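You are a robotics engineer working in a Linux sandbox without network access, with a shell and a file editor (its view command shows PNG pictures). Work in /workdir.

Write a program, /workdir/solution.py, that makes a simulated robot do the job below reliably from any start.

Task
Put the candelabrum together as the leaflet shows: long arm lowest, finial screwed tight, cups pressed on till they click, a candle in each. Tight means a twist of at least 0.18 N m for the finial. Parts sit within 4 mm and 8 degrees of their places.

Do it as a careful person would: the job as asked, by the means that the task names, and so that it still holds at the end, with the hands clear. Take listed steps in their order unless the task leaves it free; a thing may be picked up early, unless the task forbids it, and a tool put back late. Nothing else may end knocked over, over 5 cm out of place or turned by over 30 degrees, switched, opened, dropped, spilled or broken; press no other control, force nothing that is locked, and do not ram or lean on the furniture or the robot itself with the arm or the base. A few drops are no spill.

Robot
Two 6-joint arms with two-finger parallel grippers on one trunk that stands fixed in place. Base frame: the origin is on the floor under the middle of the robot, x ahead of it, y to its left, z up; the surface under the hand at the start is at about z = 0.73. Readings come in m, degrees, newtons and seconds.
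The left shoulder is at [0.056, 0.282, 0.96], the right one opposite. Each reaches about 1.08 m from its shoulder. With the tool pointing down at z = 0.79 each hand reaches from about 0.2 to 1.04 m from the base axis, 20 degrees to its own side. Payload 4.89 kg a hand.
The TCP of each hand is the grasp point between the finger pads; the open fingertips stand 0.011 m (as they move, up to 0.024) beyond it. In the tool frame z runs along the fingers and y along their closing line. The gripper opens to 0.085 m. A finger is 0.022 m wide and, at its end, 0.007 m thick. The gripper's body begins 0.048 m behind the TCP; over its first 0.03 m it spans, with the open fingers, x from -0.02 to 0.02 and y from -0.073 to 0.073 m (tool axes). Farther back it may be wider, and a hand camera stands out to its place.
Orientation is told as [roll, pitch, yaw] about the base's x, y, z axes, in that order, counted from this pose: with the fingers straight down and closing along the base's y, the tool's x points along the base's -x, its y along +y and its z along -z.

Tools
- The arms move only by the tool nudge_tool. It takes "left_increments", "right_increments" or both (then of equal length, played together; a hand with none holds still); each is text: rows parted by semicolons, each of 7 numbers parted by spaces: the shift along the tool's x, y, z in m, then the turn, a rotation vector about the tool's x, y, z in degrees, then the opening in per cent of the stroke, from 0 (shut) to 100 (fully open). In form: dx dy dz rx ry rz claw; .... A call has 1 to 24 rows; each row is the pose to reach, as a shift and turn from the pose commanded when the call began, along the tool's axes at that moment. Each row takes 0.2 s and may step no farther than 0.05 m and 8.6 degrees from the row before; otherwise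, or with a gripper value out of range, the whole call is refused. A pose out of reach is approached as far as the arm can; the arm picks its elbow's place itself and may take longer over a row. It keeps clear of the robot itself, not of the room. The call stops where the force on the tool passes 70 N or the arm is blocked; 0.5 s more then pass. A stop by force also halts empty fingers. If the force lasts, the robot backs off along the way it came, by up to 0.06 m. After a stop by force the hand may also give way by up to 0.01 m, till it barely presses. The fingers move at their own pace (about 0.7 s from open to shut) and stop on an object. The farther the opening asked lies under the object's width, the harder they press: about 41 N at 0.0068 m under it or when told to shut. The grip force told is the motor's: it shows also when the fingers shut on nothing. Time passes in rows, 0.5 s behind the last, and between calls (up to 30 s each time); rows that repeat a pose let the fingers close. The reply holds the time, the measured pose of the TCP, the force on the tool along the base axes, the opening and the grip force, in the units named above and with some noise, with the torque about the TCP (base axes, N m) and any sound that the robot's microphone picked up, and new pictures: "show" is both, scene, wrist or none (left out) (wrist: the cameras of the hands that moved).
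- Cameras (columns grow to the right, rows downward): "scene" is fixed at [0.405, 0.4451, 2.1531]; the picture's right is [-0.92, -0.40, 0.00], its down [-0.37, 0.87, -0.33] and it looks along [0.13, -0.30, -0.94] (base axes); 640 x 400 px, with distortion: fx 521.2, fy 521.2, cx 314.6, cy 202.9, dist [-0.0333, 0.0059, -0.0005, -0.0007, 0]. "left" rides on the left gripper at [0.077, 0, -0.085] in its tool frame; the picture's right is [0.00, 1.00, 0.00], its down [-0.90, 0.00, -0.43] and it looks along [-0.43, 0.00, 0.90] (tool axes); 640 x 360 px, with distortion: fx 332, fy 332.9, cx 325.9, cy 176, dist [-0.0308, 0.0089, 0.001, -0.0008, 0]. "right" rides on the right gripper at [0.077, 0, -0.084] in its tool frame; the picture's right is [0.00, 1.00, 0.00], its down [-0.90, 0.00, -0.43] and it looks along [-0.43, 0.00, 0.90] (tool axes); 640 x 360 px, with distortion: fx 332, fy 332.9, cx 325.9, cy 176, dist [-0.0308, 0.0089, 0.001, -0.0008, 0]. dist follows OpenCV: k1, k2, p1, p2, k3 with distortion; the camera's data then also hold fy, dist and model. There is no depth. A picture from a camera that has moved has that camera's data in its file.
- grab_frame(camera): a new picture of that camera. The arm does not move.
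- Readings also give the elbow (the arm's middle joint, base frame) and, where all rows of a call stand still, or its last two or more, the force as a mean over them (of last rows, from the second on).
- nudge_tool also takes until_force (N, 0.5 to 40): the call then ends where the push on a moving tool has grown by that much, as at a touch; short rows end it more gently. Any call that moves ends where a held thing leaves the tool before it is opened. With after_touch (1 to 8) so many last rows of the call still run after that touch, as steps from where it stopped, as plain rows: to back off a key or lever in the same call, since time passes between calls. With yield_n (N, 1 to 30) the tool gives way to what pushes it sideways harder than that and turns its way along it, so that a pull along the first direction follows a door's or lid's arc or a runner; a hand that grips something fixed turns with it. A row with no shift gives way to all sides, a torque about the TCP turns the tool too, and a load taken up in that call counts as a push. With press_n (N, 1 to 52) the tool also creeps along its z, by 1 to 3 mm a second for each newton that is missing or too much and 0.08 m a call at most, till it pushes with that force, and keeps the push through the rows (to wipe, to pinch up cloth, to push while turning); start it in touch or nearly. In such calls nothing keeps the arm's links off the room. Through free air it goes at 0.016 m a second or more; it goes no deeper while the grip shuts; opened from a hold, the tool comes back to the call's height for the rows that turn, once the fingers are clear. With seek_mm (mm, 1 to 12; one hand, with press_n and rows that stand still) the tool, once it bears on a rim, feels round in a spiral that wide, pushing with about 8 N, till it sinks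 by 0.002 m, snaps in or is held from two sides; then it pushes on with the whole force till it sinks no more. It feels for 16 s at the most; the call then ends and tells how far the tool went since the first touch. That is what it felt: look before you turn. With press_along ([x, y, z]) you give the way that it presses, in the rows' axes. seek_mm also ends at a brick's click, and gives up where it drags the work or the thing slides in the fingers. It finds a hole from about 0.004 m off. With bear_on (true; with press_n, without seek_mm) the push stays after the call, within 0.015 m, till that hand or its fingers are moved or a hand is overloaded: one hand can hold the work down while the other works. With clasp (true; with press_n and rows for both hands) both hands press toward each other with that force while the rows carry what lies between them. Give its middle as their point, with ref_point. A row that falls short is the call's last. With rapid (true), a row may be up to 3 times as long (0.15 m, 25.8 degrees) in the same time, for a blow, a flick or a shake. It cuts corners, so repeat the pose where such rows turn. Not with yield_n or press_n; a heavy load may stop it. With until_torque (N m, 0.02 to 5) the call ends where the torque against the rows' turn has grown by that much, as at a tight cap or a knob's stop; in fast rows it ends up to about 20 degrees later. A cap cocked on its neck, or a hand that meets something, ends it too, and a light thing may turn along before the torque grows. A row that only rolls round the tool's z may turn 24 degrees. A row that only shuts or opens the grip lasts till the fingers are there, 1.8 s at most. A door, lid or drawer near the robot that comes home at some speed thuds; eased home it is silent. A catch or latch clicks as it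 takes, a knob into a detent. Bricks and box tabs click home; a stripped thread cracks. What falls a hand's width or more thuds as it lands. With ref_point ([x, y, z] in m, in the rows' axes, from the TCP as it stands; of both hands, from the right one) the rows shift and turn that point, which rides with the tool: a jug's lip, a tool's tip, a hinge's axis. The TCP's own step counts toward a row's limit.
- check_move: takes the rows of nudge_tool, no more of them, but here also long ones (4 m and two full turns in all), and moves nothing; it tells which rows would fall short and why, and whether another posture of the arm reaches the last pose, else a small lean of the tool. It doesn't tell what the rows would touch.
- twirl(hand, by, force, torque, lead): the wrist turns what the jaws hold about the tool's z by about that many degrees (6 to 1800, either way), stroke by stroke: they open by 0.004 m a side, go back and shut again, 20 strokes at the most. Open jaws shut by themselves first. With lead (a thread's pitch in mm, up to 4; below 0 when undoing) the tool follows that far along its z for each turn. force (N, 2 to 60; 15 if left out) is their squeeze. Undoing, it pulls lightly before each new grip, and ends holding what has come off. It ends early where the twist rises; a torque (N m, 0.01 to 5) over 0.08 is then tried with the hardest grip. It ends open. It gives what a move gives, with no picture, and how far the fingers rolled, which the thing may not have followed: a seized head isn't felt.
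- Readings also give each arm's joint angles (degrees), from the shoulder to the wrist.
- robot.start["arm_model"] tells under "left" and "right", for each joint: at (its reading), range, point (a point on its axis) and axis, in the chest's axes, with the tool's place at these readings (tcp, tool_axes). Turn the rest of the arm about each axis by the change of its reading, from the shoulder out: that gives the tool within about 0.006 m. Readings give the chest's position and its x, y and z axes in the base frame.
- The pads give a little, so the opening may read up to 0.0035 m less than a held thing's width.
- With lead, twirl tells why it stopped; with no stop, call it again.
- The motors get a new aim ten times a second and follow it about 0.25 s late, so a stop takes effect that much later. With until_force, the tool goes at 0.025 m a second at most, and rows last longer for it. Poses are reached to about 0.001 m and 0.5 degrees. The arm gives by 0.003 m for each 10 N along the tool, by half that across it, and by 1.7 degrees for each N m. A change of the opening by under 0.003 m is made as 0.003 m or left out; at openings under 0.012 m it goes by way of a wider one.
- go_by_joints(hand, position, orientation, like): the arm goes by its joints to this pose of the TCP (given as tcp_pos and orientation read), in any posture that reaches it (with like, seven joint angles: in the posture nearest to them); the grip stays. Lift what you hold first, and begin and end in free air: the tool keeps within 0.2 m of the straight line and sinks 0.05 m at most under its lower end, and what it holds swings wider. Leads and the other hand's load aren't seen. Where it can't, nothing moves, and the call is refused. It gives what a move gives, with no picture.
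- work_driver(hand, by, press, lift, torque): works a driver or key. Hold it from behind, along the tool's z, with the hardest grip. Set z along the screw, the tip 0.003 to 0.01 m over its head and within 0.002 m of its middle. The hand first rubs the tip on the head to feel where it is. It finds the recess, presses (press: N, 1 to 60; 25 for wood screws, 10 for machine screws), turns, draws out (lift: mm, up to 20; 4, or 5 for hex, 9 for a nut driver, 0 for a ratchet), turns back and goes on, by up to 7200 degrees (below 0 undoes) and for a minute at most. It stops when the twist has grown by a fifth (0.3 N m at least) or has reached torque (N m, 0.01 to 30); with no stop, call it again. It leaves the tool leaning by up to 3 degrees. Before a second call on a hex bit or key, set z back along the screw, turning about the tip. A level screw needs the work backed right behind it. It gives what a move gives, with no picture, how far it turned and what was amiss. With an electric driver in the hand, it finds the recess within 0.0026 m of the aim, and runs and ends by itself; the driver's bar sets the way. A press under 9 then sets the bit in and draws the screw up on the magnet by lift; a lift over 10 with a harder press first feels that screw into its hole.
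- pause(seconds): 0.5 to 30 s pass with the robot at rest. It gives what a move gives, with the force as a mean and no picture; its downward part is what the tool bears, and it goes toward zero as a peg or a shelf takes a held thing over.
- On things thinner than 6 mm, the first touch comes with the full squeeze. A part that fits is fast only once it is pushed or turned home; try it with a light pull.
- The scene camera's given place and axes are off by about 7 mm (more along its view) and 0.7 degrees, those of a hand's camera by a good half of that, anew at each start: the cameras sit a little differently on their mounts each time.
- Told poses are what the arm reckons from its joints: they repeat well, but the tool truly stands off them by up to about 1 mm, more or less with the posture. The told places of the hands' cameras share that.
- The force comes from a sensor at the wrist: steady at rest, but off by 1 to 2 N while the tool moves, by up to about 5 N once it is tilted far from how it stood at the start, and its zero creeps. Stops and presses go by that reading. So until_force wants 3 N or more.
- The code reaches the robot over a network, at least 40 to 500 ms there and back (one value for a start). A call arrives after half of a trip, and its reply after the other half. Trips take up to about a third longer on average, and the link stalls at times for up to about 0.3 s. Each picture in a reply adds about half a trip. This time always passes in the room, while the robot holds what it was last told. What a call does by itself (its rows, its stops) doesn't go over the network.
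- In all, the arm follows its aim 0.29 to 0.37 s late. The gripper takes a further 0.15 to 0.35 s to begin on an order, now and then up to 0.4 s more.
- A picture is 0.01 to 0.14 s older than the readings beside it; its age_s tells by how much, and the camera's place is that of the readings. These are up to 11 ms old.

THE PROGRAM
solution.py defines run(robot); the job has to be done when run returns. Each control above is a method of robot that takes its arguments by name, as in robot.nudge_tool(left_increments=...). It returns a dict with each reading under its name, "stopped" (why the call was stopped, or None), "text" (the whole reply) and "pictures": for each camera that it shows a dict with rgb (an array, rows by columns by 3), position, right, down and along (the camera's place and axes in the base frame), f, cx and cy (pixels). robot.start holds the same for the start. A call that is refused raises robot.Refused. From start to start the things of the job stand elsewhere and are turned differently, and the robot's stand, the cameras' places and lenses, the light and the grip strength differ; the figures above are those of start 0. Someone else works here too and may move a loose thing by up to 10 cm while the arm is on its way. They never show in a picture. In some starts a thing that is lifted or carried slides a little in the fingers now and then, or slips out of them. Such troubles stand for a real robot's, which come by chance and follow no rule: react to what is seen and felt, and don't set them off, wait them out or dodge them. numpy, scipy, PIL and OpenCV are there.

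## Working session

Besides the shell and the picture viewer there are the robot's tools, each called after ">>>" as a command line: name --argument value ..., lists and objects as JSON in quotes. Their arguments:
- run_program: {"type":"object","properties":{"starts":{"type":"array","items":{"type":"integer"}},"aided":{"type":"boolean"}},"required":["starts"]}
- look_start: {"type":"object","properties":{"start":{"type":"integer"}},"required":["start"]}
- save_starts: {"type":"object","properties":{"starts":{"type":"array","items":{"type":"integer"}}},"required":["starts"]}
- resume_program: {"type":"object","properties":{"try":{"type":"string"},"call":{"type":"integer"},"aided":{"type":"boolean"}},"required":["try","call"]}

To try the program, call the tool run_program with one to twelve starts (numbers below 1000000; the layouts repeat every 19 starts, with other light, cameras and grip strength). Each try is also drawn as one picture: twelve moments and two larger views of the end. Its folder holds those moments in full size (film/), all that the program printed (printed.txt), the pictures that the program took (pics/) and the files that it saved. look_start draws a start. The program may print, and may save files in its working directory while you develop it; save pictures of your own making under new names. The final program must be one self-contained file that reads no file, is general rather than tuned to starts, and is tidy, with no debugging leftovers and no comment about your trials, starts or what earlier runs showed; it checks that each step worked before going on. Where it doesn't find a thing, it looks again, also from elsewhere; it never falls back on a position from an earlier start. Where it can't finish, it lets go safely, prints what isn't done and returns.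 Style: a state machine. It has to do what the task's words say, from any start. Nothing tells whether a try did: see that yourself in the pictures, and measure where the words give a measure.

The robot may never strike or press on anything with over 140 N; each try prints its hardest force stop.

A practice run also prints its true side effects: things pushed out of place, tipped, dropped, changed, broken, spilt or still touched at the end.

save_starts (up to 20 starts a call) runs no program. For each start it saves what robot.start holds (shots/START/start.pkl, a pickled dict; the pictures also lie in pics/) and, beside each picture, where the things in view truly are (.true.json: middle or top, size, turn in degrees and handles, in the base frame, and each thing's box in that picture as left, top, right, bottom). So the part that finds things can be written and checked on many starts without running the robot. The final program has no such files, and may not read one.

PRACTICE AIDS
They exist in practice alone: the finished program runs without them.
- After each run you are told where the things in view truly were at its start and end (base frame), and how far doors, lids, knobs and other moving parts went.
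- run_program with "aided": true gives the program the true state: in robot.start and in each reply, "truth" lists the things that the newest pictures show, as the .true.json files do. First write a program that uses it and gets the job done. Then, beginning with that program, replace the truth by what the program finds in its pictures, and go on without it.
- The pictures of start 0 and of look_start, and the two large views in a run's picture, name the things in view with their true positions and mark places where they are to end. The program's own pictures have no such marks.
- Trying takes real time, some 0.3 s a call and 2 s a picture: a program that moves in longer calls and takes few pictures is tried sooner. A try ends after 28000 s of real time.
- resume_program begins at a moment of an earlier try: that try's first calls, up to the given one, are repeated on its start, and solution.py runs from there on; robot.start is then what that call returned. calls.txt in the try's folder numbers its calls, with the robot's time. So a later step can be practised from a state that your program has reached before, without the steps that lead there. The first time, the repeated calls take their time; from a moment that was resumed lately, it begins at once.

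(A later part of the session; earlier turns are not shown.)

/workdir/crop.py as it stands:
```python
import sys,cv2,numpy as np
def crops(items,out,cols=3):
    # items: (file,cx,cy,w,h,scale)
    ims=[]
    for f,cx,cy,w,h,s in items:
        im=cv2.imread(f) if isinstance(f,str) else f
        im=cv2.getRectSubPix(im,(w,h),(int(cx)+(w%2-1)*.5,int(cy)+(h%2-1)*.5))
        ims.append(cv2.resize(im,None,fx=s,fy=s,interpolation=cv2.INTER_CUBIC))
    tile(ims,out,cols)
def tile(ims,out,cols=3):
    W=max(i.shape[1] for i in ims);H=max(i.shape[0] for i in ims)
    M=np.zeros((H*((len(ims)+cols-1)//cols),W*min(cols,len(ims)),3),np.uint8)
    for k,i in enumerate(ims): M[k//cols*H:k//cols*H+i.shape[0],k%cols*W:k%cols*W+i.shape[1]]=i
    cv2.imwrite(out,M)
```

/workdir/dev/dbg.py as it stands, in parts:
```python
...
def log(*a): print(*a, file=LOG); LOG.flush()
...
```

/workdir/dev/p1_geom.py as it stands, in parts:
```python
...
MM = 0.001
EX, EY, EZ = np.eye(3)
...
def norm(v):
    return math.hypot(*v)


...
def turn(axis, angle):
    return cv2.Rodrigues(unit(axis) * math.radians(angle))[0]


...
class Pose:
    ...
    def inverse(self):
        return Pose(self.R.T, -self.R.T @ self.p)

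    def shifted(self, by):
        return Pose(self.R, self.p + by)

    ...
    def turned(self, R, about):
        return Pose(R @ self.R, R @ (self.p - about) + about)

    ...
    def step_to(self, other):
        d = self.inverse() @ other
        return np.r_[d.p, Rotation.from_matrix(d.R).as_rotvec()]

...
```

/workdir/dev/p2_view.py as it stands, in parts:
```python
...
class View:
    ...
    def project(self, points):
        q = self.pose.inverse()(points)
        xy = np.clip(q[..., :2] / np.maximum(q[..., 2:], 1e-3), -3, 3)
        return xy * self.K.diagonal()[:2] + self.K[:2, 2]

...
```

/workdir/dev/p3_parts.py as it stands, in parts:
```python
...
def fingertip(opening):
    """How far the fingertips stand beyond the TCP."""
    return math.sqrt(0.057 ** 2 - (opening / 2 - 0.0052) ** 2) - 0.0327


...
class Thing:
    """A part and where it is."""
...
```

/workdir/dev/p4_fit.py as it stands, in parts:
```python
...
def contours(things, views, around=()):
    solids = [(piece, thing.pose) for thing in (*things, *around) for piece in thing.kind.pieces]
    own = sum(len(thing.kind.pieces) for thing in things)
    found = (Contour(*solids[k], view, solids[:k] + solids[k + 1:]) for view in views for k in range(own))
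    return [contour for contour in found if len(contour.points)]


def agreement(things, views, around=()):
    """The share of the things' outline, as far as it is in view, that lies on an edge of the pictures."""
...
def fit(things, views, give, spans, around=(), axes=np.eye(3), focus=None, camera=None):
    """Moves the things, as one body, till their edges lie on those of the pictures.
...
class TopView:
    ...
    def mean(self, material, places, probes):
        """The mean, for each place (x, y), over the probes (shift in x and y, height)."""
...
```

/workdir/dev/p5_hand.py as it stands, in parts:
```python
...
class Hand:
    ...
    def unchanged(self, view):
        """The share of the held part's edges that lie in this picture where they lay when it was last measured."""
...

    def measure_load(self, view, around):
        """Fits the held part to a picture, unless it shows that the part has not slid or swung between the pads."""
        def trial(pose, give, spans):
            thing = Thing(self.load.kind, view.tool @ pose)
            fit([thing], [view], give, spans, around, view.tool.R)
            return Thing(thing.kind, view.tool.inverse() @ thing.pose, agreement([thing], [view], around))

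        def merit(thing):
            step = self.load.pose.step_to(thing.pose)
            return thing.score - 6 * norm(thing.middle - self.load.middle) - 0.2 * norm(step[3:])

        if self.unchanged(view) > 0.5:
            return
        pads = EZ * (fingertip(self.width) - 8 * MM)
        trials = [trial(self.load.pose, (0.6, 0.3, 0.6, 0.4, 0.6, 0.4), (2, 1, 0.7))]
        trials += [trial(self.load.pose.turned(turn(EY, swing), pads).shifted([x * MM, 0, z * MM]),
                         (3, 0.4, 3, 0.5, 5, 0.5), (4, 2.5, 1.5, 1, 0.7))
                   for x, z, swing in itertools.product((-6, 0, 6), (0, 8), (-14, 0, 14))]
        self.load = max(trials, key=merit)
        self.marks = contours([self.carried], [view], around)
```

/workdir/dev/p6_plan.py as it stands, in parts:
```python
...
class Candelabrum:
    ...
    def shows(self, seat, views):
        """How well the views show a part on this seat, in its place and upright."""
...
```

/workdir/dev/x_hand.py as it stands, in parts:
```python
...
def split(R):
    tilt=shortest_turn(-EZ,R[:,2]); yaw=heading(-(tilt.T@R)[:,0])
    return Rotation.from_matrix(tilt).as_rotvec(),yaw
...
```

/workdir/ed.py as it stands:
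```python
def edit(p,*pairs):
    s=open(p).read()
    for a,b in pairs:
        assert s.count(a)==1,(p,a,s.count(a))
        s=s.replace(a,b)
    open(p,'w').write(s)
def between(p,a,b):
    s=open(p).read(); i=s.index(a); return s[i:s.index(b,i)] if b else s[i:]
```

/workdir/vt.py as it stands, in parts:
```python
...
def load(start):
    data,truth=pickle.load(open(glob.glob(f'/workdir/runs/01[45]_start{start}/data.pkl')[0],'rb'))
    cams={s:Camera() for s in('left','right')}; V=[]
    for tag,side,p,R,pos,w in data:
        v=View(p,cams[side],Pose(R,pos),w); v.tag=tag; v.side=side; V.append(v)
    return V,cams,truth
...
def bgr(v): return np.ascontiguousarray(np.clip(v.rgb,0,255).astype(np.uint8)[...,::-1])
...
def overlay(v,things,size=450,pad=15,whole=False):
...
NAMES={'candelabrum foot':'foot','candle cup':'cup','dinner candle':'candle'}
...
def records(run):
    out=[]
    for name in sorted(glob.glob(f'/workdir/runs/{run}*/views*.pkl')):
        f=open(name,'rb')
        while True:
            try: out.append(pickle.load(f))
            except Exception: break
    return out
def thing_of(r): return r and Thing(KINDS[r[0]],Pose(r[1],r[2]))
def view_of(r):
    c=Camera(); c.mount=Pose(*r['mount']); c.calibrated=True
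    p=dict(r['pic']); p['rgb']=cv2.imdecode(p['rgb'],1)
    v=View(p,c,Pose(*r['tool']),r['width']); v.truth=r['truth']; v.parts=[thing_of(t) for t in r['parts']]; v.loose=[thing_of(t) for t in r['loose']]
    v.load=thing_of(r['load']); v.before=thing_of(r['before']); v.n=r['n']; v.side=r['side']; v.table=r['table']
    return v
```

View /workdir/v/a.png

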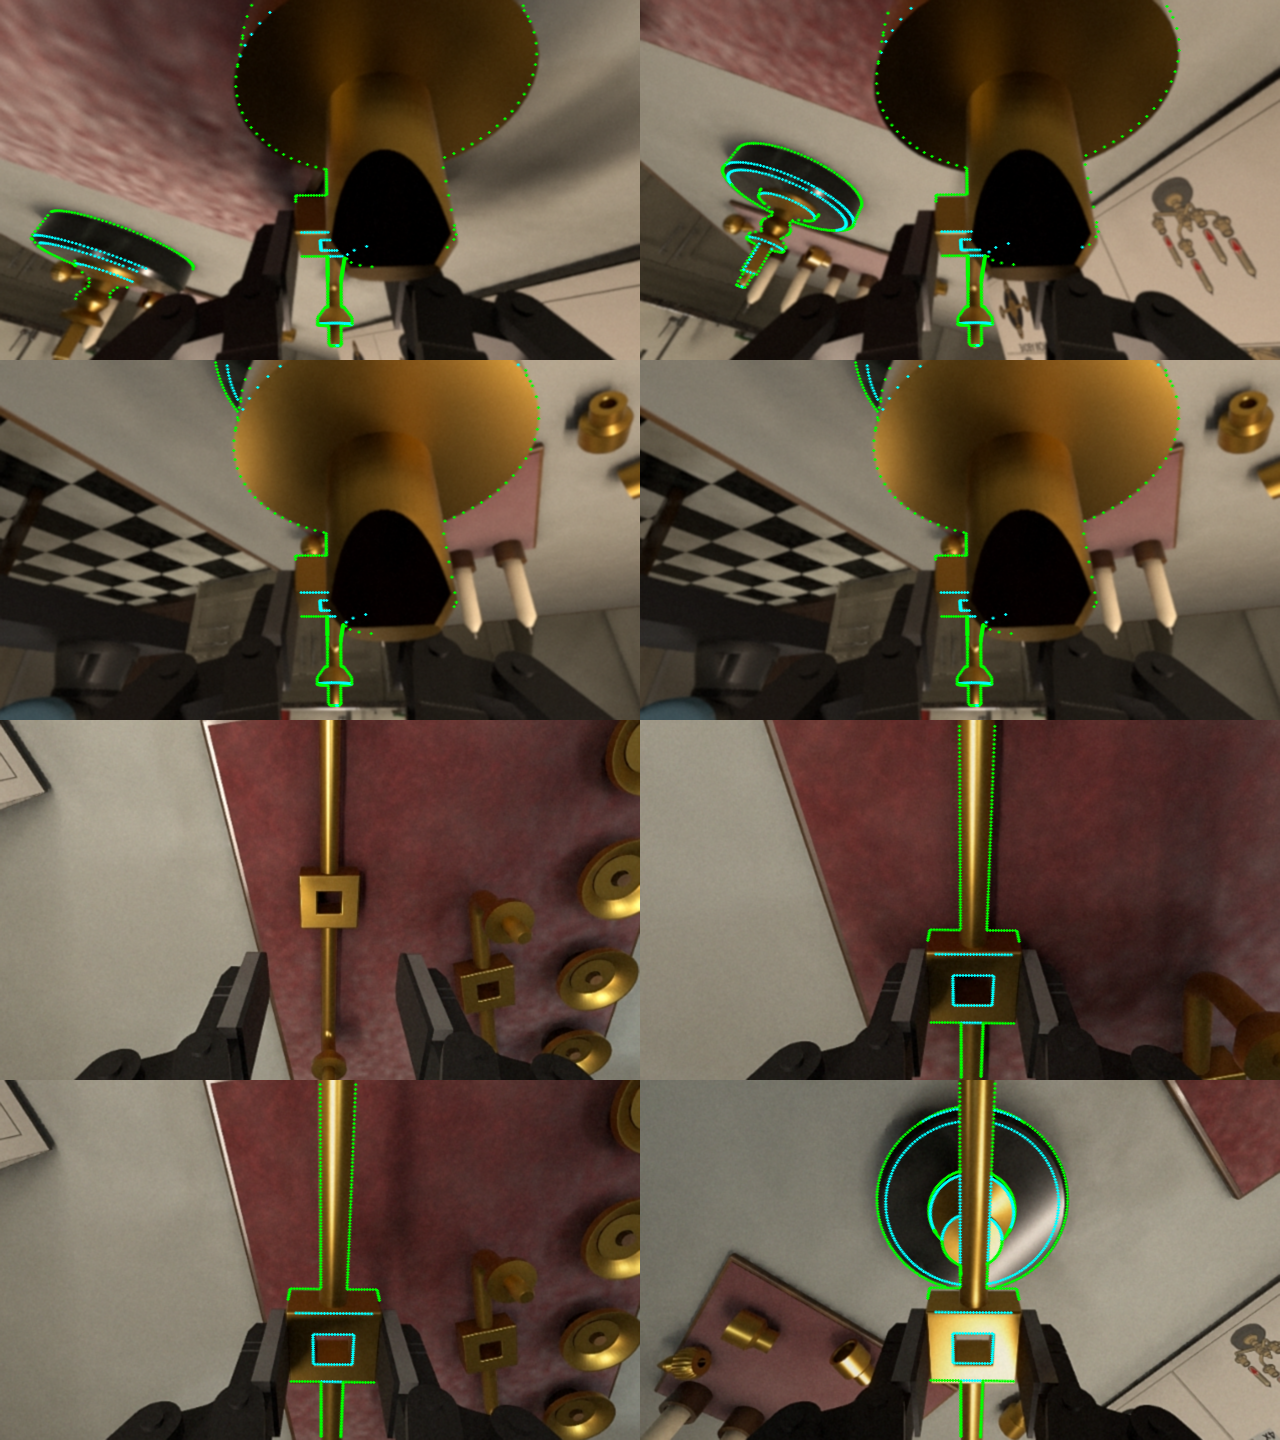

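```bash
cd /workdir && cat > st_load.py <<'E'
import re,glob,sys,numpy as np
for f in sorted(sum((glob.glob(f'runs/{a}_*/log.txt') for a in sys.argv[1:]),[])):
    kind=None;first=True;state=''
    for l in open(f):
        if l.startswith('PLAN'): kind=re.match(r'PLAN (.*?) tilt',l)[1]; first=True; lean=re.search(r'lean (-?\d+)',l)[1]
        m=re.match(r'\s+v(\d+) load same (\S+) score (\S+) moved \[(.*?)\] (\S+) deg err \[(.*?)\] tilt (\d+)/(\d+)',l)
        if not m: continue
        mv=np.array(m[4].split(),float); e=np.array(m[6].split(),float); dt=abs(int(m[7])-int(m[8]))
        real=not first and float(m[2])<=.5 and (np.linalg.norm(mv)>1.2 or float(m[5])>2)
        bad=(dt>=3 and int(m[7])<20) or dt>=6 or np.linalg.norm(e)>2.6
        if real or (bad and (first or float(m[2])<=.5)): print(f[5:17],kind,'L'+lean,'FIRST' if first else '', 'BAD' if bad else '',l.strip()[:120].replace('load ',''))
        first=False
E
python st_load.py 019 021
```

```text
019_start200 finial L-36 FIRST BAD v69 same 0.00 score 0.64 moved [-4.3 0.1 4.3] 5.4 deg err [3.2 -4.8 -0.1] tilt 84/90
019_start200 finial L-36  BAD v71 same 0.50 score 0.64 moved [0.0 0.0 0.0] 0.0 deg err [0.0 0.2 -5.6] tilt 0/6
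019_start200 cup L0   v138 same 0.46 score 0.89 moved [0.9 0.0 -1.4] 0.7 deg err [-0.4 0.0 1.8] tilt 1/0
019_start200 cup L0   v157 same 0.50 score 0.84 moved [0.6 -0.1 -1.1] 0.5 deg err [-0.6 -0.4 2.0] tilt 0/0
019_start202 long arm L0 FIRST BAD v40 same 0.00 score 0.84 moved [-0.8 -0.2 -1.6] 4.9 deg err [0.6 0.3 1.9] tilt 5/0 yaw 0.1
019_start202 long arm L0   v42 same 0.29 score 0.84 moved [0.6 0.4 3.3] 2.7 deg err [0.2 -0.5 1.4] tilt 3/5 yaw 0.2
019_start202 cup L0   v116 same 0.36 score 0.90 moved [0.3 0.3 -0.7] 2.5 deg err [0.2 1.2 1.8] tilt 88/87
019_start202 candle L-1 FIRST BAD v166 same 0.00 score 0.51 moved [-2.5 0.3 0.2] 1.1 deg err [2.7 -0.0 0.3] tilt 1/1
019_start202 candle L-1   v170 same 0.01 score 0.84 moved [0.9 -0.1 -1.8] 2.5 deg err [0.4 1.9 0.7] tilt 3/3
019_start202 candle L-0 FIRST BAD v175 same 0.00 score 0.52 moved [0.1 -0.1 0.8] 3.1 deg err [0.0 0.8 -0.3] tilt 3/0
019_start202 candle L-0  BAD v176 same 0.09 score 0.85 moved [0.9 -0.4 7.3] 4.6 deg err [-2.3 0.8 5.2] tilt 2/1
019_start202 candle L-1 FIRST BAD v182 same 0.00 score 0.66 moved [5.6 0.1 -1.1] 10.0 deg err [-5.8 0.6 1.6] tilt 10/0
019_start202 candle L0 FIRST BAD v189 same 0.00 score 0.55 moved [-3.2 0.4 1.1] 0.4 deg err [3.3 1.6 -0.7] tilt 0/1
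019_start203 long arm L0 FIRST BAD v42 same 0.00 score 0.91 moved [-0.5 -0.3 -0.8] 3.3 deg err [0.6 0.3 0.4] tilt 3/0 yaw -0.2
019_start203 finial L-36 FIRST BAD v56 same 0.00 score 0.61 moved [-4.4 0.2 3.8] 12.6 deg err [4.5 3.7 0.9] tilt 77/90
019_start205 long arm L-0 FIRST BAD v44 same 0.00 score 0.82 moved [0.2 0.1 -0.6] 2.6 deg err [0.0 -0.1 1.5] tilt 3/0 yaw -0.2
019_start206 long arm L12   v84 same 0.42 score 0.87 moved [-1.0 -0.2 0.2] 3.4 deg err [0.2 -1.4 -0.5] tilt 4/2 yaw 0.2
019_start207 finial L-36 FIRST BAD v63 same 0.00 score 0.62 moved [-3.3 -0.1 3.0] 5.1 deg err [3.3 -2.7 0.2] tilt 85/90
019_start207 drip pan L3 FIRST BAD v91 same 0.00 score 0.84 moved [-2.5 0.2 2.2] 1.6 deg err [1.1 -2.3 -2.8] tilt 2/0
019_start207 candle L1 FIRST BAD v218 same 0.00 score 0.53 moved [2.1 -0.2 -0.8] 6.8 deg err [-2.0 0.4 0.4] tilt 7/1
019_start207 candle L1   v220 same 0.17 score 0.85 moved [-1.1 -0.1 -1.3] 5.5 deg err [-0.9 -0.5 2.0] tilt 5/7
019_start208 finial L-36 FIRST BAD v54 same 0.00 score 0.72 moved [-4.2 0.3 2.2] 14.5 deg err [5.3 0.8 0.8] tilt 75/90
019_start208 drip pan L-1   v76 same 0.17 score 0.86 moved [-0.2 0.1 5.1] 1.1 deg err [1.1 0.4 -1.4] tilt 1/1
019_start208 candle L0  BAD v252 same 0.17 score 0.75 moved [-1.0 -0.0 11.9] 4.7 deg err [1.0 0.4 13.2] tilt 5/1
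019_start208 candle L0   v255 same 0.27 score 0.83 moved [0.4 0.4 -1.4] 11.0 deg err [0.0 -0.1 1.8] tilt 11/10
019_start210 long arm L-1   v44 same 0.33 score 0.89 moved [-0.4 -0.0 -0.8] 3.2 deg err [0.3 -0.4 0.6] tilt 3/1 yaw 0.4
019_start210 cup L0 FIRST BAD v103 same 0.00 score 0.72 moved [-2.3 0.2 1.8] 0.4 deg err [1.1 2.0 -1.8] tilt 91/90
019_start210 cup L-36   v121 same 0.06 score 0.82 moved [8.3 0.2 10.0] 17.3 deg err [-0.2 0.2 0.3] tilt 72/72
019_start210 cup L-36 FIRST BAD v129 same 0.00 score 0.62 moved [-4.2 -0.1 -0.1] 0.2 deg err [8.3 0.6 -0.6] tilt 92/90
019_start211 finial L-36  BAD v75 same 0.44 score 0.81 moved [-3.5 -0.2 2.0] 13.4 deg err [0.7 -0.5 -5.0] tilt 13/2
019_start211 drip pan L-2 FIRST BAD v126 same 0.00 score 0.80 moved [-1.7 -0.1 2.0] 0.1 deg err [0.5 1.6 -2.1] tilt 0/0
021_start212 finial L-36 FIRST BAD v59 same 0.00 score 0.67 moved [-3.5 0.1 3.6] 5.5 deg err [5.0 -2.8 -0.2] tilt 84/90
021_start212 candle L0 FIRST BAD v181 same 0.00 score 0.51 moved [-3.0 0.0 0.7] 0.4 deg err [3.5 -1.3 -0.6] tilt 0/0
021_start213 finial L-0   v113 same 0.02 score 0.91 moved [-0.4 -0.0 2.0] 0.0 deg err [0.7 -0.0 -0.1] tilt 0/0
021_start213 cup L0 FIRST BAD v148 same 0.00 score 0.57 moved [-1.2 0.1 0.3] 0.1 deg err [3.2 1.1 -2.1] tilt 86/90
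021_start213 cup L0   v193 same 0.09 score 0.92 moved [0.4 -0.2 5.4] 0.2 deg err [-0.1 0.6 1.2] tilt 0/1
021_start213 cup L0 FIRST BAD v198 same 0.00 score 0.66 moved [-2.5 0.1 2.0] 1.9 deg err [-2.1 -3.1 -3.5] tilt 85/90
021_start213 candle L-0 FIRST BAD v228 same 0.00 score 0.55 moved [2.5 -0.4 -1.0] 5.8 deg err [-2.4 0.2 1.1] tilt 6/1
021_start213 candle L-0   v230 same 0.50 score 0.91 moved [-2.3 0.1 -0.6] 4.6 deg err [-0.2 0.4 1.2] tilt 5/6
021_start213 candle L-1 FIRST BAD v242 same 0.00 score 0.52 moved [-3.2 0.2 1.2] 0.5 deg err [3.2 0.2 -1.2] tilt 0/1
021_start213 candle L-1  BAD v246 same 0.06 score 0.78 moved [2.1 0.2 0.6] 17.1 deg err [1.0 0.7 -4.7] tilt 18/5
021_start213 candle L-1  BAD v250 same 0.37 score 0.80 moved [-1.7 -0.2 -4.5] 10.3 deg err [2.8 1.9 -1.2] tilt 10/11
021_start214 candle L-12 FIRST BAD v155 same 0.00 score 0.54 moved [1.3 0.0 0.7] 7.5 deg err [-1.1 0.3 -1.2] tilt 7/0
021_start214 candle L-12   v159 same 0.24 score 0.91 moved [-3.1 0.2 -2.0] 4.9 deg err [1.1 0.6 0.2] tilt 5/5
021_start214 candle L-1 FIRST BAD v178 same 0.00 score 0.59 moved [5.0 -0.1 -0.1] 8.8 deg err [-4.9 1.4 -0.1] tilt 9/1
021_start215 long arm L0 FIRST BAD v40 same 0.00 score 0.84 moved [-0.2 0.1 -0.7] 3.3 deg err [0.2 -0.0 0.3] tilt 3/0 yaw 0.1
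021_start219 long arm L-0 FIRST BAD v40 same 0.00 score 0.80 moved [-0.3 0.0 -3.2] 6.5 deg err [0.3 -0.2 2.3] tilt 6/0 yaw -0.2
021_start219 long arm L-0   v43 same 0.42 score 0.88 moved [0.2 0.3 1.0] 4.1 deg err [-0.3 0.3 1.5] tilt 4/6 yaw -0.4
021_start219 finial L-36 FIRST BAD v61 same 0.00 score 0.69 moved [-3.5 -0.0 4.0] 7.6 deg err [4.0 0.5 -0.3] tilt 83/90
021_start219 candle L0 FIRST BAD v167 same 0.00 score 0.45 moved [-0.8 0.2 1.6] 3.9 deg err [0.5 -0.1 -1.7] tilt 4/1
021_start219 candle L0 FIRST BAD v181 same 0.00 score 0.45 moved [-0.2 -0.1 1.4] 4.1 deg err [0.1 -0.1 -1.5] tilt 4/1
021_start219 candle L0   v185 same 0.04 score 0.72 moved [0.8 0.2 -3.3] 7.2 deg err [-1.0 -0.2 -0.7] tilt 7/7
021_start219 candle L0   v191 same 0.40 score 0.87 moved [-0.7 -0.3 -1.0] 2.7 deg err [1.2 -0.2 -0.8] tilt 1/1
021_start220 long arm L0   v42 same 0.21 score 0.86 moved [-0.0 -0.0 2.6] 0.7 deg err [-0.6 -0.3 1.0] tilt 0/1 yaw -0.0
021_start220 short arm L-0   v49 same 0.27 score 0.93 moved [0.3 -0.2 5.9] 0.3 deg err [-0.1 0.2 0.2] tilt 0/1 yaw 0.4
021_start220 finial L-36 FIRST BAD v59 same 0.00 score 0.65 moved [-6.5 0.2 4.6] 14.7 deg err [7.8 -1.8 -0.8] tilt 74/90
021_start220 cup L-24 FIRST BAD v168 same 0.00 score 0.88 moved [0.2 -0.1 2.4] 6.1 deg err [-0.0 0.4 -1.5] tilt 67/74
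021_start220 cup L-36   v211 same 0.23 score 0.74 moved [4.5 0.0 9.0] 15.2 deg err [-0.5 0.0 1.1] tilt 75/72
021_start222 long arm L0 FIRST BAD v40 same 0.00 score 0.88 moved [-0.5 -0.3 -0.5] 2.5 deg err [-0.0 0.6 0.5] tilt 3/0 yaw -0.4
021_start222 short arm L0   v49 same 0.21 score 0.92 moved [-0.1 -0.3 7.2] 0.3 deg err [0.2 0.5 -0.4] tilt 0/0 yaw 0.2
021_start222 finial L-36 FIRST BAD v54 same 0.00 score 0.69 moved [-4.6 -0.1 3.6] 12.1 deg err [5.6 3.9 0.2] tilt 78/90
021_start222 cup L0   v115 same 0.10 score 0.90 moved [-0.3 0.2 5.6] 0.1 deg err [-0.5 0.4 1.4] tilt 0/0
021_start222 cup L58   v129 same 0.26 score 0.87 moved [-0.3 0.3 -0.7] 5.4 deg err [-0.0 0.9 0.9] tilt 6/5
021_start222 candle L-0 FIRST BAD v155 same 0.00 score 0.56 moved [5.9 -0.2 -0.1] 10.6 deg err [-5.6 1.8 -0.1] tilt 11/0
021_start222 candle L-0  BAD v157 same 0.14 score 0.83 moved [-4.8 0.3 2.4] 16.7 deg err [-1.8 1.5 -0.2] tilt 16/11
021_start222 candle L-0   v159 same 0.46 score 0.83 moved [-3.6 -0.5 -0.1] 6.1 deg err [1.2 0.7 -0.3] tilt 6/6
021_start222 candle L-0 FIRST BAD v164 same 0.00 score 0.53 moved [2.0 0.3 0.5] 6.7 deg err [-2.1 0.7 -0.7] tilt 7/1
021_start222 candle L-0   v165 same 0.41 score 0.75 moved [-0.9 0.1 -3.3] 4.2 deg err [-1.1 0.8 2.1] tilt 3/1
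021_start222 candle L0 FIRST BAD v178 same 0.00 score 0.56 moved [5.1 0.4 -1.0] 9.3 deg err [-4.9 1.7 0.8] tilt 9/1
021_start222 candle L0  BAD v180 same 0.18 score 0.80 moved [-3.1 -0.3 -2.7] 7.4 deg err [-2.5 0.3 5.8] tilt 8/10
021_start224 long arm L0 FIRST BAD v40 same 0.00 score 0.84 moved [2.6 -0.2 -4.6] 4.5 deg err [-0.9 2.2 4.7] tilt 4/0 yaw 0.2
021_start224 candle L0 FIRST BAD v198 same 0.00 score 0.60 moved [4.9 0.1 -0.5] 9.5 deg err [-5.7 -0.3 0.6] tilt 10/0
021_start224 candle L0  BAD v199 same 0.50 score 0.83 moved [-2.6 -0.4 -3.5] 6.9 deg err [-3.5 -0.8 3.8] tilt 3/0
021_start225 finial L-36 FIRST BAD v60 same 0.00 score 0.74 moved [-4.4 0.1 3.6] 12.8 deg err [6.0 0.0 0.7] tilt 76/90
```

```bash
cd /workdir && python - <<'E'
from ed import *
p='dev/p5_hand.py'
edit(p,(between(p,'    def measure_load(',None),
'''    def measure_load(self, view, around):
        """Fits the held part to a picture, unless it shows that the part has not slid or swung between the pads.

        One picture hardly tells a swing from a shift, so the likelier change wins unless another fits far better."""
        def trial(pose, give, spans, doubt):
            thing = Thing(self.load.kind, view.tool @ pose)
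            fit([thing], [view], give, spans, around, view.tool.R)
            score = agreement([thing], [view], around) - doubt
            pose = view.tool.inverse() @ thing.pose
            return Thing(thing.kind, pose, score - 0.2 * norm(self.load.pose.step_to(pose)[3:]))

        if self.unchanged(view) > 0.5:
            return
        pose, pads, down = self.load.pose, EZ * (fingertip(self.width) - 8 * MM), -view.tool.R[2]
        trials = [trial(pose, (0.5, 0.3, 0.5, 0.3, 0.3, 0.3), (2, 1, 0.7), 0)]
        if self.marks:
            trials += [trial(pose.shifted(down * by * MM), (0.5, 0.3, 1.5, 0.3, 0.3, 0.3), (2.5, 1.5, 1, 0.7), 0.03)
                       for by in (2, 5, 8, 11)]
            trials += [trial(pose.turned(turn(EY, swing), pads).shifted([x * MM, 0, z * MM]),
                             (3, 0.4, 3, 0.5, 5, 0.5), (4, 2.5, 1.5, 1, 0.7), 0.12)
                       for x, z, swing in itertools.product((-6, 0, 6), (0, 8), (-14, 0, 14))]
        self.load = max(trials, key=lambda thing: thing.score)
        self.marks = contours([self.carried], [view], around)
'''))
E
cat > ev_held2.py <<'E'
from vt import *
class H(Hand):
    def __init__(s): s.load=None; s.marks=[]
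    pose=property(lambda s:s.v.tool); width=property(lambda s:s.v.opening)
def err(t,truth):
    c=[u for u in truth if NAMES.get(u['name'],u['name'])==t.kind.name]
    if not c: return None
    u=min(c,key=lambda u:norm(t.middle-u['centre'])); return (t.middle-u['centre'])*1000,abs(t.tilt-u['tilt'])
rows=[]
for run in sys.argv[2:]:
    R=records(run); h=H()
    for r in R:
        if not r['load']: continue
        v=view_of(r); h.v=v
        if r['state']=='GRASP': h.load=v.before; h.marks=[]
        b=h.load; v.least_drop=.3; around=v.parts if r['state']=='INSERT' else ()
        same=h.unchanged(v); h.measure_load(v,around); v.least_drop=0
        e,o=err(h.carried,v.truth),err(v.load,v.truth)
        if e: rows.append((run,r['n'],r['state'],b.kind.name,same,h.load.score,(h.load.middle-b.middle)*1000,math.degrees(norm(b.pose.step_to(h.load.pose)[3:])),*e,*o))
pickle.dump(rows,open(sys.argv[1],'wb'))
E
cat > sum_held.py <<'E'
import pickle,numpy as np,sys
np.set_printoptions(precision=1,suppress=True)
rows=pickle.load(open('/tmp/h1','rb'))+pickle.load(open('/tmp/h2','rb'))
for k in sorted({r[3] for r in rows}):
    S=[r for r in rows if r[3]==k and r[2]!='GRASP']; n=lambda i:np.array([np.linalg.norm(r[i]) for r in S])
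    print('%-10s n %d new: pos %.2f >3: %d tilt %.2f >3: %d | old: pos %.2f >3: %d tilt %.2f >3: %d'%(k,len(S),*[x for i in (8,9,10,11) for x in (n(i).mean(),(n(i)>3).sum())]))
last=None
for r in rows:
    if np.linalg.norm(r[8])>3.5 or r[9]>4.5:
        if last!=(r[0],r[1]-1): print(r[0][9:],r[1],r[2],r[3],'same %.2f sc %.2f'%r[4:6],r[6],'%.0f'%r[7],'err',r[8],'%.0f'%r[9],'old',r[10],'%.0f'%r[11])
        last=(r[0],r[1])
E
cat > run_held.sh <<'E'
export OMP_NUM_THREADS=1
python ev_held2.py /tmp/h1 019_start200 019_start202 019_start207 019_start208 019_start210 019_start211 021_start212 021_start213 &
python ev_held2.py /tmp/h2 021_start214 021_start215 021_start219 021_start220 021_start222 021_start224 021_start225 021_start230 021_start229; wait; python sum_held.py
E
timeout 570 bash run_held.sh
```

```text
candle     n 124 new: pos 1.54 >3: 13 tilt 0.85 >3: 8 | old: pos 2.49 >3: 35 tilt 2.39 >3: 28
cup        n 300 new: pos 0.98 >3: 2 tilt 0.50 >3: 7 | old: pos 1.28 >3: 8 tilt 0.52 >3: 9
drip pan   n 184 new: pos 0.91 >3: 0 tilt 0.36 >3: 0 | old: pos 1.13 >3: 3 tilt 0.42 >3: 0
finial     n 92 new: pos 0.98 >3: 2 tilt 0.91 >3: 6 | old: pos 1.98 >3: 19 tilt 2.83 >3: 24
long arm   n 55 new: pos 0.93 >3: 0 tilt 0.39 >3: 0 | old: pos 1.21 >3: 3 tilt 1.91 >3: 7
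short arm  n 48 new: pos 0.81 >3: 0 tilt 0.56 >3: 0 | old: pos 0.80 >3: 0 tilt 0.58 >3: 0
200 64 GRASP finial same 0.00 sc 0.74 [-0.4  0.1 -0.6] 0 err [-0.1  0.8  0.7] 5 old [-0.1  0.6  1. ] 4
200 70 CARRY finial same 0.42 sc 0.62 [-4.6  0.1  2.9] 15 err [ 3.2 -4.3  1.3] 16 old [ 3.5 -4.7 -0.1] 6
202 176 CARRY candle same 0.24 sc 0.78 [ 0.2 -0.4 10. ] 0 err [-1.5  0.6  3.5] 1 old [-2.3  0.8  5.2] 1
208 231 CARRY candle same 0.44 sc 0.65 [ 2.3  0.3 -3.9] 2 err [-2.2  0.7  3.1] 1 old [-0.1 -0.2 -0.8] 1
208 252 CARRY candle same 0.47 sc 0.61 [-0.1  0.  11.2] 5 err [ 0.8  0.4 12.6] 4 old [ 1.   0.4 13.2] 4
210 129 GRASP cup same 0.00 sc 0.17 [ 0. -0.  0.] 0 err [ 5.   0.5 -3.2] 2 old [ 8.3  0.6 -0.6] 2
213 236 CARRY candle same 0.39 sc 0.64 [ 1.7  0.2 -3.6] 2 err [-1.9  1.1  3.6] 1 old [ 0.8  0.4 -0.7] 1
214 159 INSERT candle same 0.15 sc 0.81 [0.3 0.1 0.1] 0 err [-2.7 -1.2  0.6] 5 old [1.1 0.6 0.2] 0
219 58 SET_DOWN finial same 0.97 sc 0.69 [0. 0. 0.] 0 err [ 1.4  0.2 -0. ] 5 old [-0.5  0.1  1.4] 2
224 141 GRASP cup same 0.00 sc 0.51 [-0.  -0.1 -0.1] 0 err [-0.4 -0.1  0.7] 5 old [ 1.8 -0.5 -0.6] 3
```

```bash
cd /workdir && cat > a5.py <<'E'
from vt import *
ims=[]
for run,ks in (('019_start208',(251,252)),('019_start202',(175,176)),('019_start200',(69,70)),('019_start210',(128,129))):
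    R=records(run)
    for k in ks:
        v=view_of(R[k]); b=view_of(R[ks[0]]).before
        t=Thing(b.kind,v.tool@b.pose) if b else (Thing(v.before.kind,v.tool@v.before.pose) if v.before else v.loose[-1])
        ims.append(overlay(v,[t],640,whole=True)[:,120:520])
tile(ims,'v/a.png',4)
E
OMP_NUM_THREADS=1 python a5.py; sed -n '/v128 seen/,+12p' runs/019_start210/log.txt | cut -c1-150
```

```text
   v128 seen cup 0.52 [508.0 -272.5 748.8] tilt 92 err [5.0 -0.5 -3.2] tilt 92/90 -> err [5.0 -0.5 -3.2] tilt 92/90
   v129 load same 0.00 score 0.62 moved [-4.2 -0.1 -0.1] 0.2 deg err [8.3 0.6 -0.6] tilt 92/90
CARRY #789 t=1498 cpu=122
   v130 load same 0.98 score 0.62 moved [0.0 0.0 0.0] 0.0 deg err [7.2 0.6 -0.7] tilt 92/90
SET_DOWN #794 t=1508 cpu=122
   v131 load same 0.96 score 0.62 moved [0.0 0.0 0.0] 0.0 deg err [-0.5 1.4 -7.7] tilt 0/1
   touch above goal 0.7 lat [-0.2 -0.6] [-2.7, 0.1, -1.2]
PLAN cup tilt 0 right cost 1.0 [519.8 -500.4 769.3] yaw -30 lean 0 -> seat [601.8 12.1 836.1]
APPROACH #805 t=1525 cpu=122
   v133 seen cup 0.71 [520.0 -501.5 747.8] tilt 0 err [-0.3 -0.2 0.9] tilt 0/0 -> err [-0.0 -0.5 -0.2] tilt 0/0
   v134 load same 0.00 score 0.80 moved [0.2 -0.1 -0.9] 0.1 deg err [-0.2 -0.4 0.7] tilt 0/0
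CARRY #823 t=1556 cpu=124
   v135 load same 1.00 score 0.80 moved [0.0 0.0 0.0] 0.0 deg err [0.8 -0.3 1.0] tilt 0/0
```

View /workdir/v/a.png

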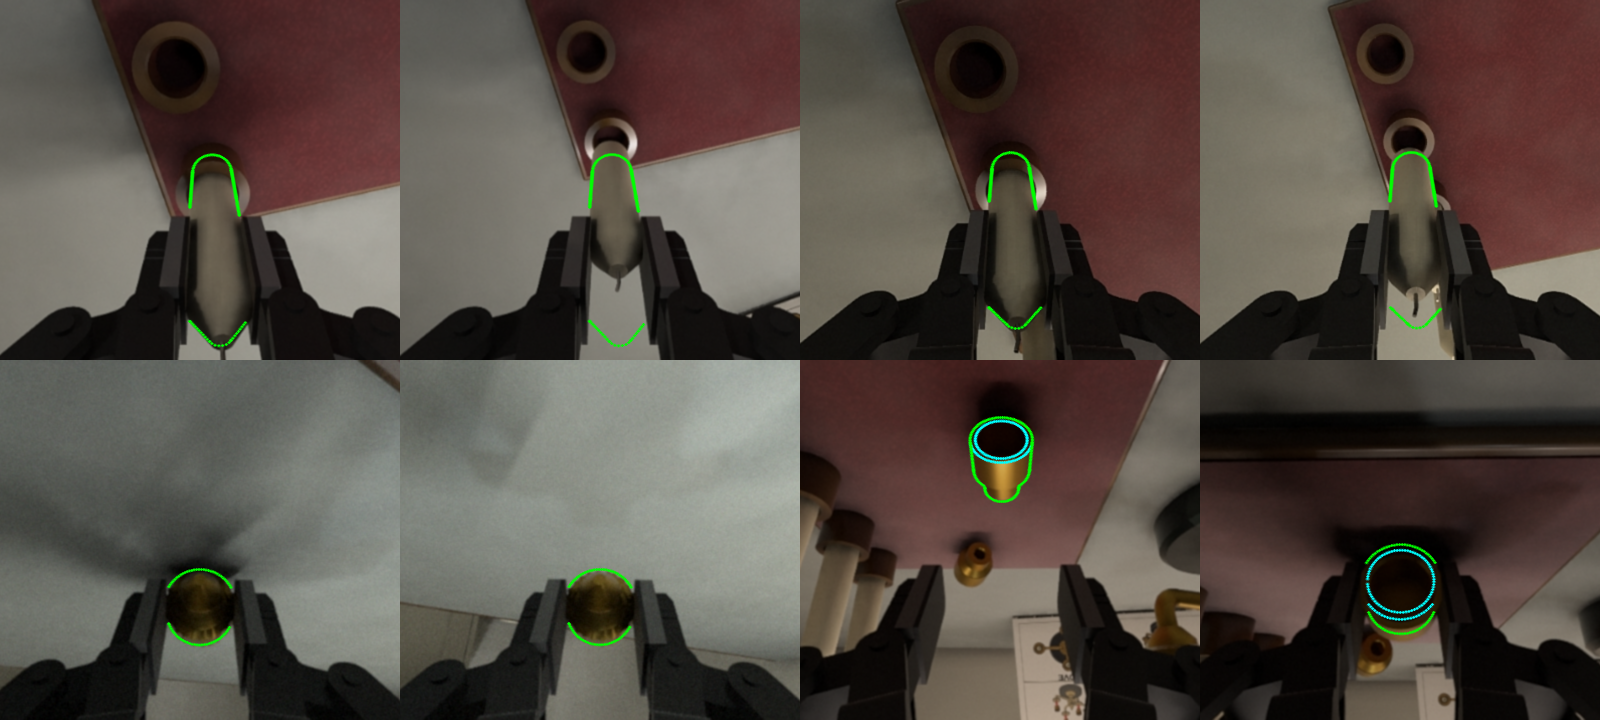

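```bash
cd /workdir && grep -B5 -m2 "TROUBLE" runs/021_start230/log.txt | cut -c1-260; echo ====; grep -B4 -m3 "TROUBLE" runs/021_start220/log.txt | cut -c1-200; grep "found" runs/021_start220/log.txt | cut -c1-330 | sed -n 2,4p; echo ====; grep -B7 -m1 "TROUBLE" runs/021_start229/log.txt | cut -c1-200; grep "found" runs/021_start229/log.txt | cut -c1-330 | sed -n 2p; echo ====;  grep -B6 "TROUBLE" runs/021_start213/log.txt | cut -c1-200; echo ===;  grep -B4 "TROUBLE" runs/021_start224/log.txt | cut -c1-200
```

```text
   v105 follow 0.79 moved [-0.0 -0.1 0.3] err [-0.7 0.3 0.5] tilt 0/0 yaw 0.3 0 yaw 0.2 0 yaw 0.3
   shows cup on 0.90 err [-0.2 -0.1 1.0] tilt 0/0
PLAN cup tilt 89 left cost 13.2 [431.2 -214.8 754.2] yaw -129 lean 58 -> ('[520.0 -160.0 730.5]', None)
APPROACH #626 t=1088 cpu=50
   v107 seen cup 0.85 [447.2 -196.3 744.3] tilt 91 err [0.2 -0.3 -0.7] tilt 91/90 -> err [0.2 -0.3 -0.7] tilt 91/90
!! TROUBLE #638 v108 GRASP the left hand did not arrive: it fell short
--
   shows candle EMPTY 0.05 
   found [('cup', 0.86, 90), ('cup', 0.86, 89), ('cup', 0.76, 90), ('candle', 0.75, 0), ('candle', 0.73, 0), ('candle', 0.72, 0), ('candle', 0.69, 1)] table 0.7305 [598.4 -46.1 729.7]
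PLAN cup tilt 90 left cost 13.1 [431.6 -214.7 754.0] yaw -129 lean 58 -> ('[480.0 20.0 730.5]', None)
APPROACH #728 t=1246 cpu=63
   v133 seen cup 0.84 [447.3 -196.4 744.3] tilt 91 err [0.3 -0.4 -0.7] tilt 91/90 -> err [0.3 -0.4 -0.7] tilt 91/90
!! TROUBLE #746 v134 GRASP the left hand did not arrive: it fell short
====
   v117 follow 0.67 moved [-0.2 -0.1 -0.1] err [-0.8 0.5 0.1] tilt 0/0 yaw 0.2 0 yaw 0.4 0 yaw 0.0
   shows cup on 0.82 err [-0.2 0.1 0.6] tilt 0/0
PLAN cup tilt 92 right cost 26.8 [881.5 -144.0 757.7] yaw 105 lean -24 -> ('[620.0 -60.0 729.7]', 300)
APPROACH #717 t=1130 cpu=63
!! TROUBLE #722 v119 APPROACH there is no clear way for the right hand
--
   shows candle EMPTY 0.11 
   found [('cup', 0.81, 74), ('cup', 0.78, 89), ('candle', 0.69, 1), ('candle', 0.67, 0), ('candle', 0.65, 1), ('candle', 0.61, 1)] table 0.7297 [805.1 0.8 729.2]
PLAN cup tilt 89 right cost 28.6 [881.9 -143.8 757.9] yaw 106 lean -24 -> ('[640.0 -80.0 729.7]', 180)
APPROACH #810 t=1263 cpu=88
!! TROUBLE #815 v144 APPROACH there is no clear way for the right hand
--
   v176 follow 0.72 moved [0.1 -0.1 0.0] err [-0.3 0.4 -0.2] tilt 0/0 yaw 0.1 0 yaw 0.2 0 yaw 0.1
   touch above goal 6.1 lat [0.2 -0.1] [-0.6, 1.1, 0.9]
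   v177 follow 0.71 moved [-0.0 -0.1 0.0] err [-0.3 0.3 -0.2] tilt 0/0 yaw -0.1 0 yaw 0.1  yaw -0.2
   shows cup on 0.83 err [-0.3 -0.1 0.3] tilt 0/0
!! TROUBLE #978 v178 CHOOSE no cup is in sight
   found [('cup', 0.81, 74), ('cup', 0.78, 89), ('candle', 0.69, 1), ('candle', 0.67, 0), ('candle', 0.65, 1), ('candle', 0.61, 1)] table 0.7297 [805.1 0.8 729.2]
   found [('cup', 0.82, 75), ('candle', 0.68, 0), ('candle', 0.66, 0), ('candle', 0.66, 1), ('candle', 0.66, 1)] table 0.7297 [805.0 0.8 729.3]
   found [('candle', 0.73, 0), ('candle', 0.68, 0), ('candle', 0.68, 0), ('candle', 0.67, 1), ('cup', 0.6, 79)] table 0.7297 [805.0 0.8 729.3]
====
PLAN drip pan tilt 2 right cost 1.2 [479.1 266.3 764.0] yaw 60 lean 2 -> seat [542.5 -188.0 834.1]
APPROACH #456 t=813 cpu=36
   v81 seen drip pan 0.86 [479.0 266.3 751.6] tilt 0 err [0.9 1.4 1.8] tilt 6/0 -> err [1.0 1.3 0.6] tilt 0/0
   v82 load same 0.00 score 0.69 moved [-0.3 -0.4 -0.0] 0.2 deg err [0.7 1.2 -0.4] tilt 0/0
CARRY #483 t=855 cpu=37
   v83 load same 0.76 score 0.69 moved [0.0 0.0 0.0] 0.0 deg err [0.5 0.8 0.5] tilt 0/0
   >> #487 nudge_tool ['heard: thud', 'stopped in row 9 (right hand): the held thing left the tool; the commanded pose is now the measured one']
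!! TROUBLE #487 v84 CARRY the drip pan slipped out of the right hand
   found [('cup', 0.88, 88), ('drip pan', 0.83, 2), ('cup', 0.79, 89), ('cup', 0.79, 90), ('drip pan', 0.78, 173), ('cup', 0.74, 91), ('candle', 0.73, 1), ('candle', 0.71, 1), ('candle', 0.71, 0), ('candle', 0.69, 0)] table 0.7301 [570.7 -86.3 730.3]
====
   touch above goal 6.0 lat [0.1 0.5] [-2.5, -0.6, -1.8]
PLAN finial tilt 0 right cost 1.4 [540.1 -179.4 757.9] yaw 15 lean 0 -> seat [677.2 -62.5 828.4]
APPROACH #277 t=440 cpu=31
   v58 seen finial 0.70 [540.0 -180.1 750.8] tilt 0 err [0.1 -0.0 0.7] tilt 0/0 -> err [0.0 -0.1 0.8] tilt 0/0
   v59 load same 0.00 score 0.73 moved [-0.2 0.0 -0.2] 0.0 deg err [0.1 0.3 -0.0] tilt 0/0
   >> #299 nudge_tool ['stopped in row 3 (right hand): the held thing left the tool; the commanded pose is now the measured one']
!! TROUBLE #299 v60 GRASP the finial slipped out of the right hand
--
   found [('drip pan', 0.91, 3), ('drip pan', 0.9, 3), ('cup', 0.89, 90), ('drip pan', 0.87, 6), ('finial', 0.86, 5), ('drip pan', 0.85, 2), ('cup', 0.82, 92), ('cup', 0.79, 90), ('cup', 0.79, 90), ('
PLAN finial tilt 5 right cost 1.4 [538.9 -180.5 757.3] yaw 15 lean -5 -> seat [677.0 -62.7 828.0]
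APPROACH #387 t=606 cpu=42
   v85 seen finial 0.70 [539.9 -179.6 750.8] tilt 0 err [-0.2 0.3 0.9] tilt 0/0 -> err [-0.1 0.4 0.8] tilt 0/0
   v86 load same 0.00 score 0.71 moved [-0.2 0.1 -0.1] 0.0 deg err [0.1 0.3 -0.1] tilt 0/0
   >> #407 nudge_tool ['stopped in row 6 (right hand): the held thing left the tool; the commanded pose is now the measured one']
!! TROUBLE #407 v87 GRASP the finial slipped out of the right hand
===
   shows drip pan on 0.84 err [1.1 -0.6 0.6] tilt 0/0
PLAN cup tilt 92 right cost 15.2 [488.6 -156.6 766.1] yaw -123 lean -36 -> ('[480.0 -420.0 730.4]', None)
APPROACH #546 t=984 cpu=43
   v95 seen cup 0.74 [478.6 -172.6 752.5] tilt 90 err [-0.4 -0.6 0.5] tilt 90/90 -> err [-0.4 -0.6 0.5] tilt 90/90
!! TROUBLE #565 v96 GRASP the fingers shut to 0 mm, which is not the cup's width
```

```bash
cd /workdir && cat > a5.py <<'E'
from vt import *
R=records('021_start229'); ims=[]
t=[t for t in R[-1]['loose'] if t[0]=='drip pan']; 
for r in R[84:112]:
    v=None
    P=[t for t in r['truth'] if t['name']=='drip pan' and t['centre'][2]<.745]
    if not P: continue
    v=view_of(r); u=v.project(np.array(P[0]['centre']))
    if 50<u[0]<590 and 30<u[1]<330 and v.shows(u[None])[0]: ims.append(cv2.resize(cv2.getRectSubPix(bgr(v),(110,110),tuple(u)),None,fx=3,fy=3,interpolation=cv2.INTER_CUBIC)); p=P[0]
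print(p,[(thing_of(x).middle,thing_of(x).tilt) for x in t])
tile(ims[:8],'v/a.png',4)
E
OMP_NUM_THREADS=1 python a5.py; sed -n 480,490p runs/021_start229/calls.txt; sed -n 630,639p runs/021_start230/calls.txt; grep -n "#63[0-9]" runs/021_start230/log.txt | cut -c1-300
```

```text
480 851.1 s pause
481 851.2 s grab_frame
482 853.4 s nudge_tool
483 854.8 s nudge_tool
484 856.0 s pause
485 856.2 s grab_frame
486 857.7 s nudge_tool
487 860.0 s nudge_tool
488 861.0 s nudge_tool
489 862.3 s nudge_tool
490 864.7 s nudge_tool
630 1102.5 s nudge_tool
631 1103.7 s nudge_tool
632 1106.0 s nudge_tool
633 1107.3 s pause
634 1107.5 s grab_frame
635 1108.9 s nudge_tool
636 1110.1 s pause
637 1110.3 s grab_frame
638 1111.7 s nudge_tool
639 1112.8 s nudge_tool
149:!! TROUBLE #638 v108 GRASP the left hand did not arrive: it fell short
150:RECOVER #638 t=1112 cpu=51Traceback (most recent call last):
  File "/workdir/a5.py", line 10, in <module>
    print(p,[(thing_of(x).middle,thing_of(x).tilt) for x in t])
          ^
NameError: name 'p' is not defined. Did you mean: 'P'?
```

View /workdir/v/a.png

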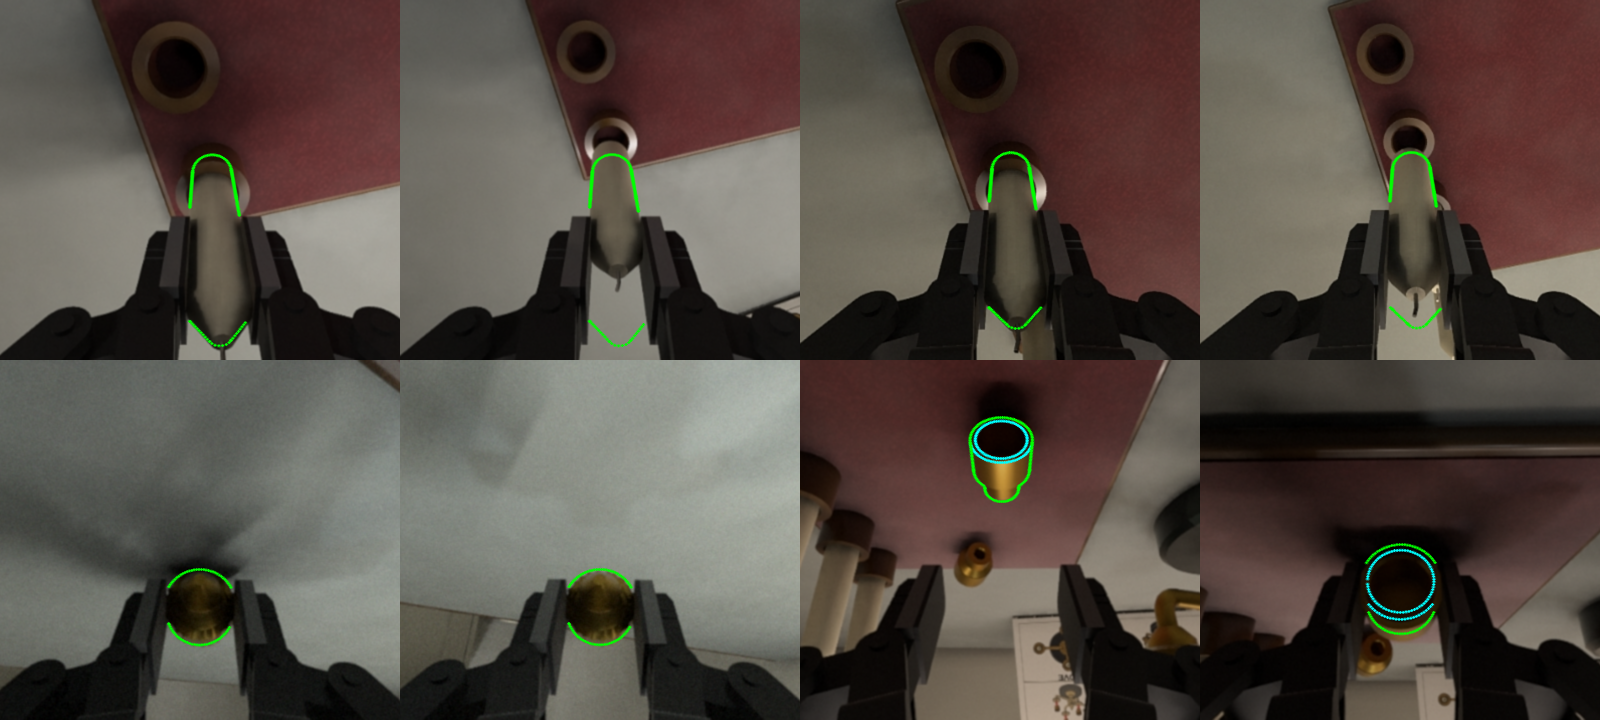

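```bash
cd /workdir && cat > a5.py <<'E'
from vt import *
R=records('021_start229'); ims=[]
T=[thing_of(t) for t in R[-1]['loose'] if t[0]=='drip pan']; print([(t.middle,t.tilt) for t in T])
print([t for t in R[-1]['truth'] if t['name']=='drip pan'])
c=T[0].middle
for r in R[-26:]:
    v=view_of(r); u=v.project(c)
    if 50<u[0]<590 and 30<u[1]<330 and v.shows(u[None])[0]: ims.append(cv2.resize(cv2.getRectSubPix(bgr(v),(110,110),tuple(u)),None,fx=3,fy=3,interpolation=cv2.INTER_CUBIC))
tile(ims[:8],'v/a.png',4)
E
OMP_NUM_THREADS=1 python a5.py
```

```text
[(array([ 0.49 , -0.003,  0.738]), 172.31971652961724)]
[]
```

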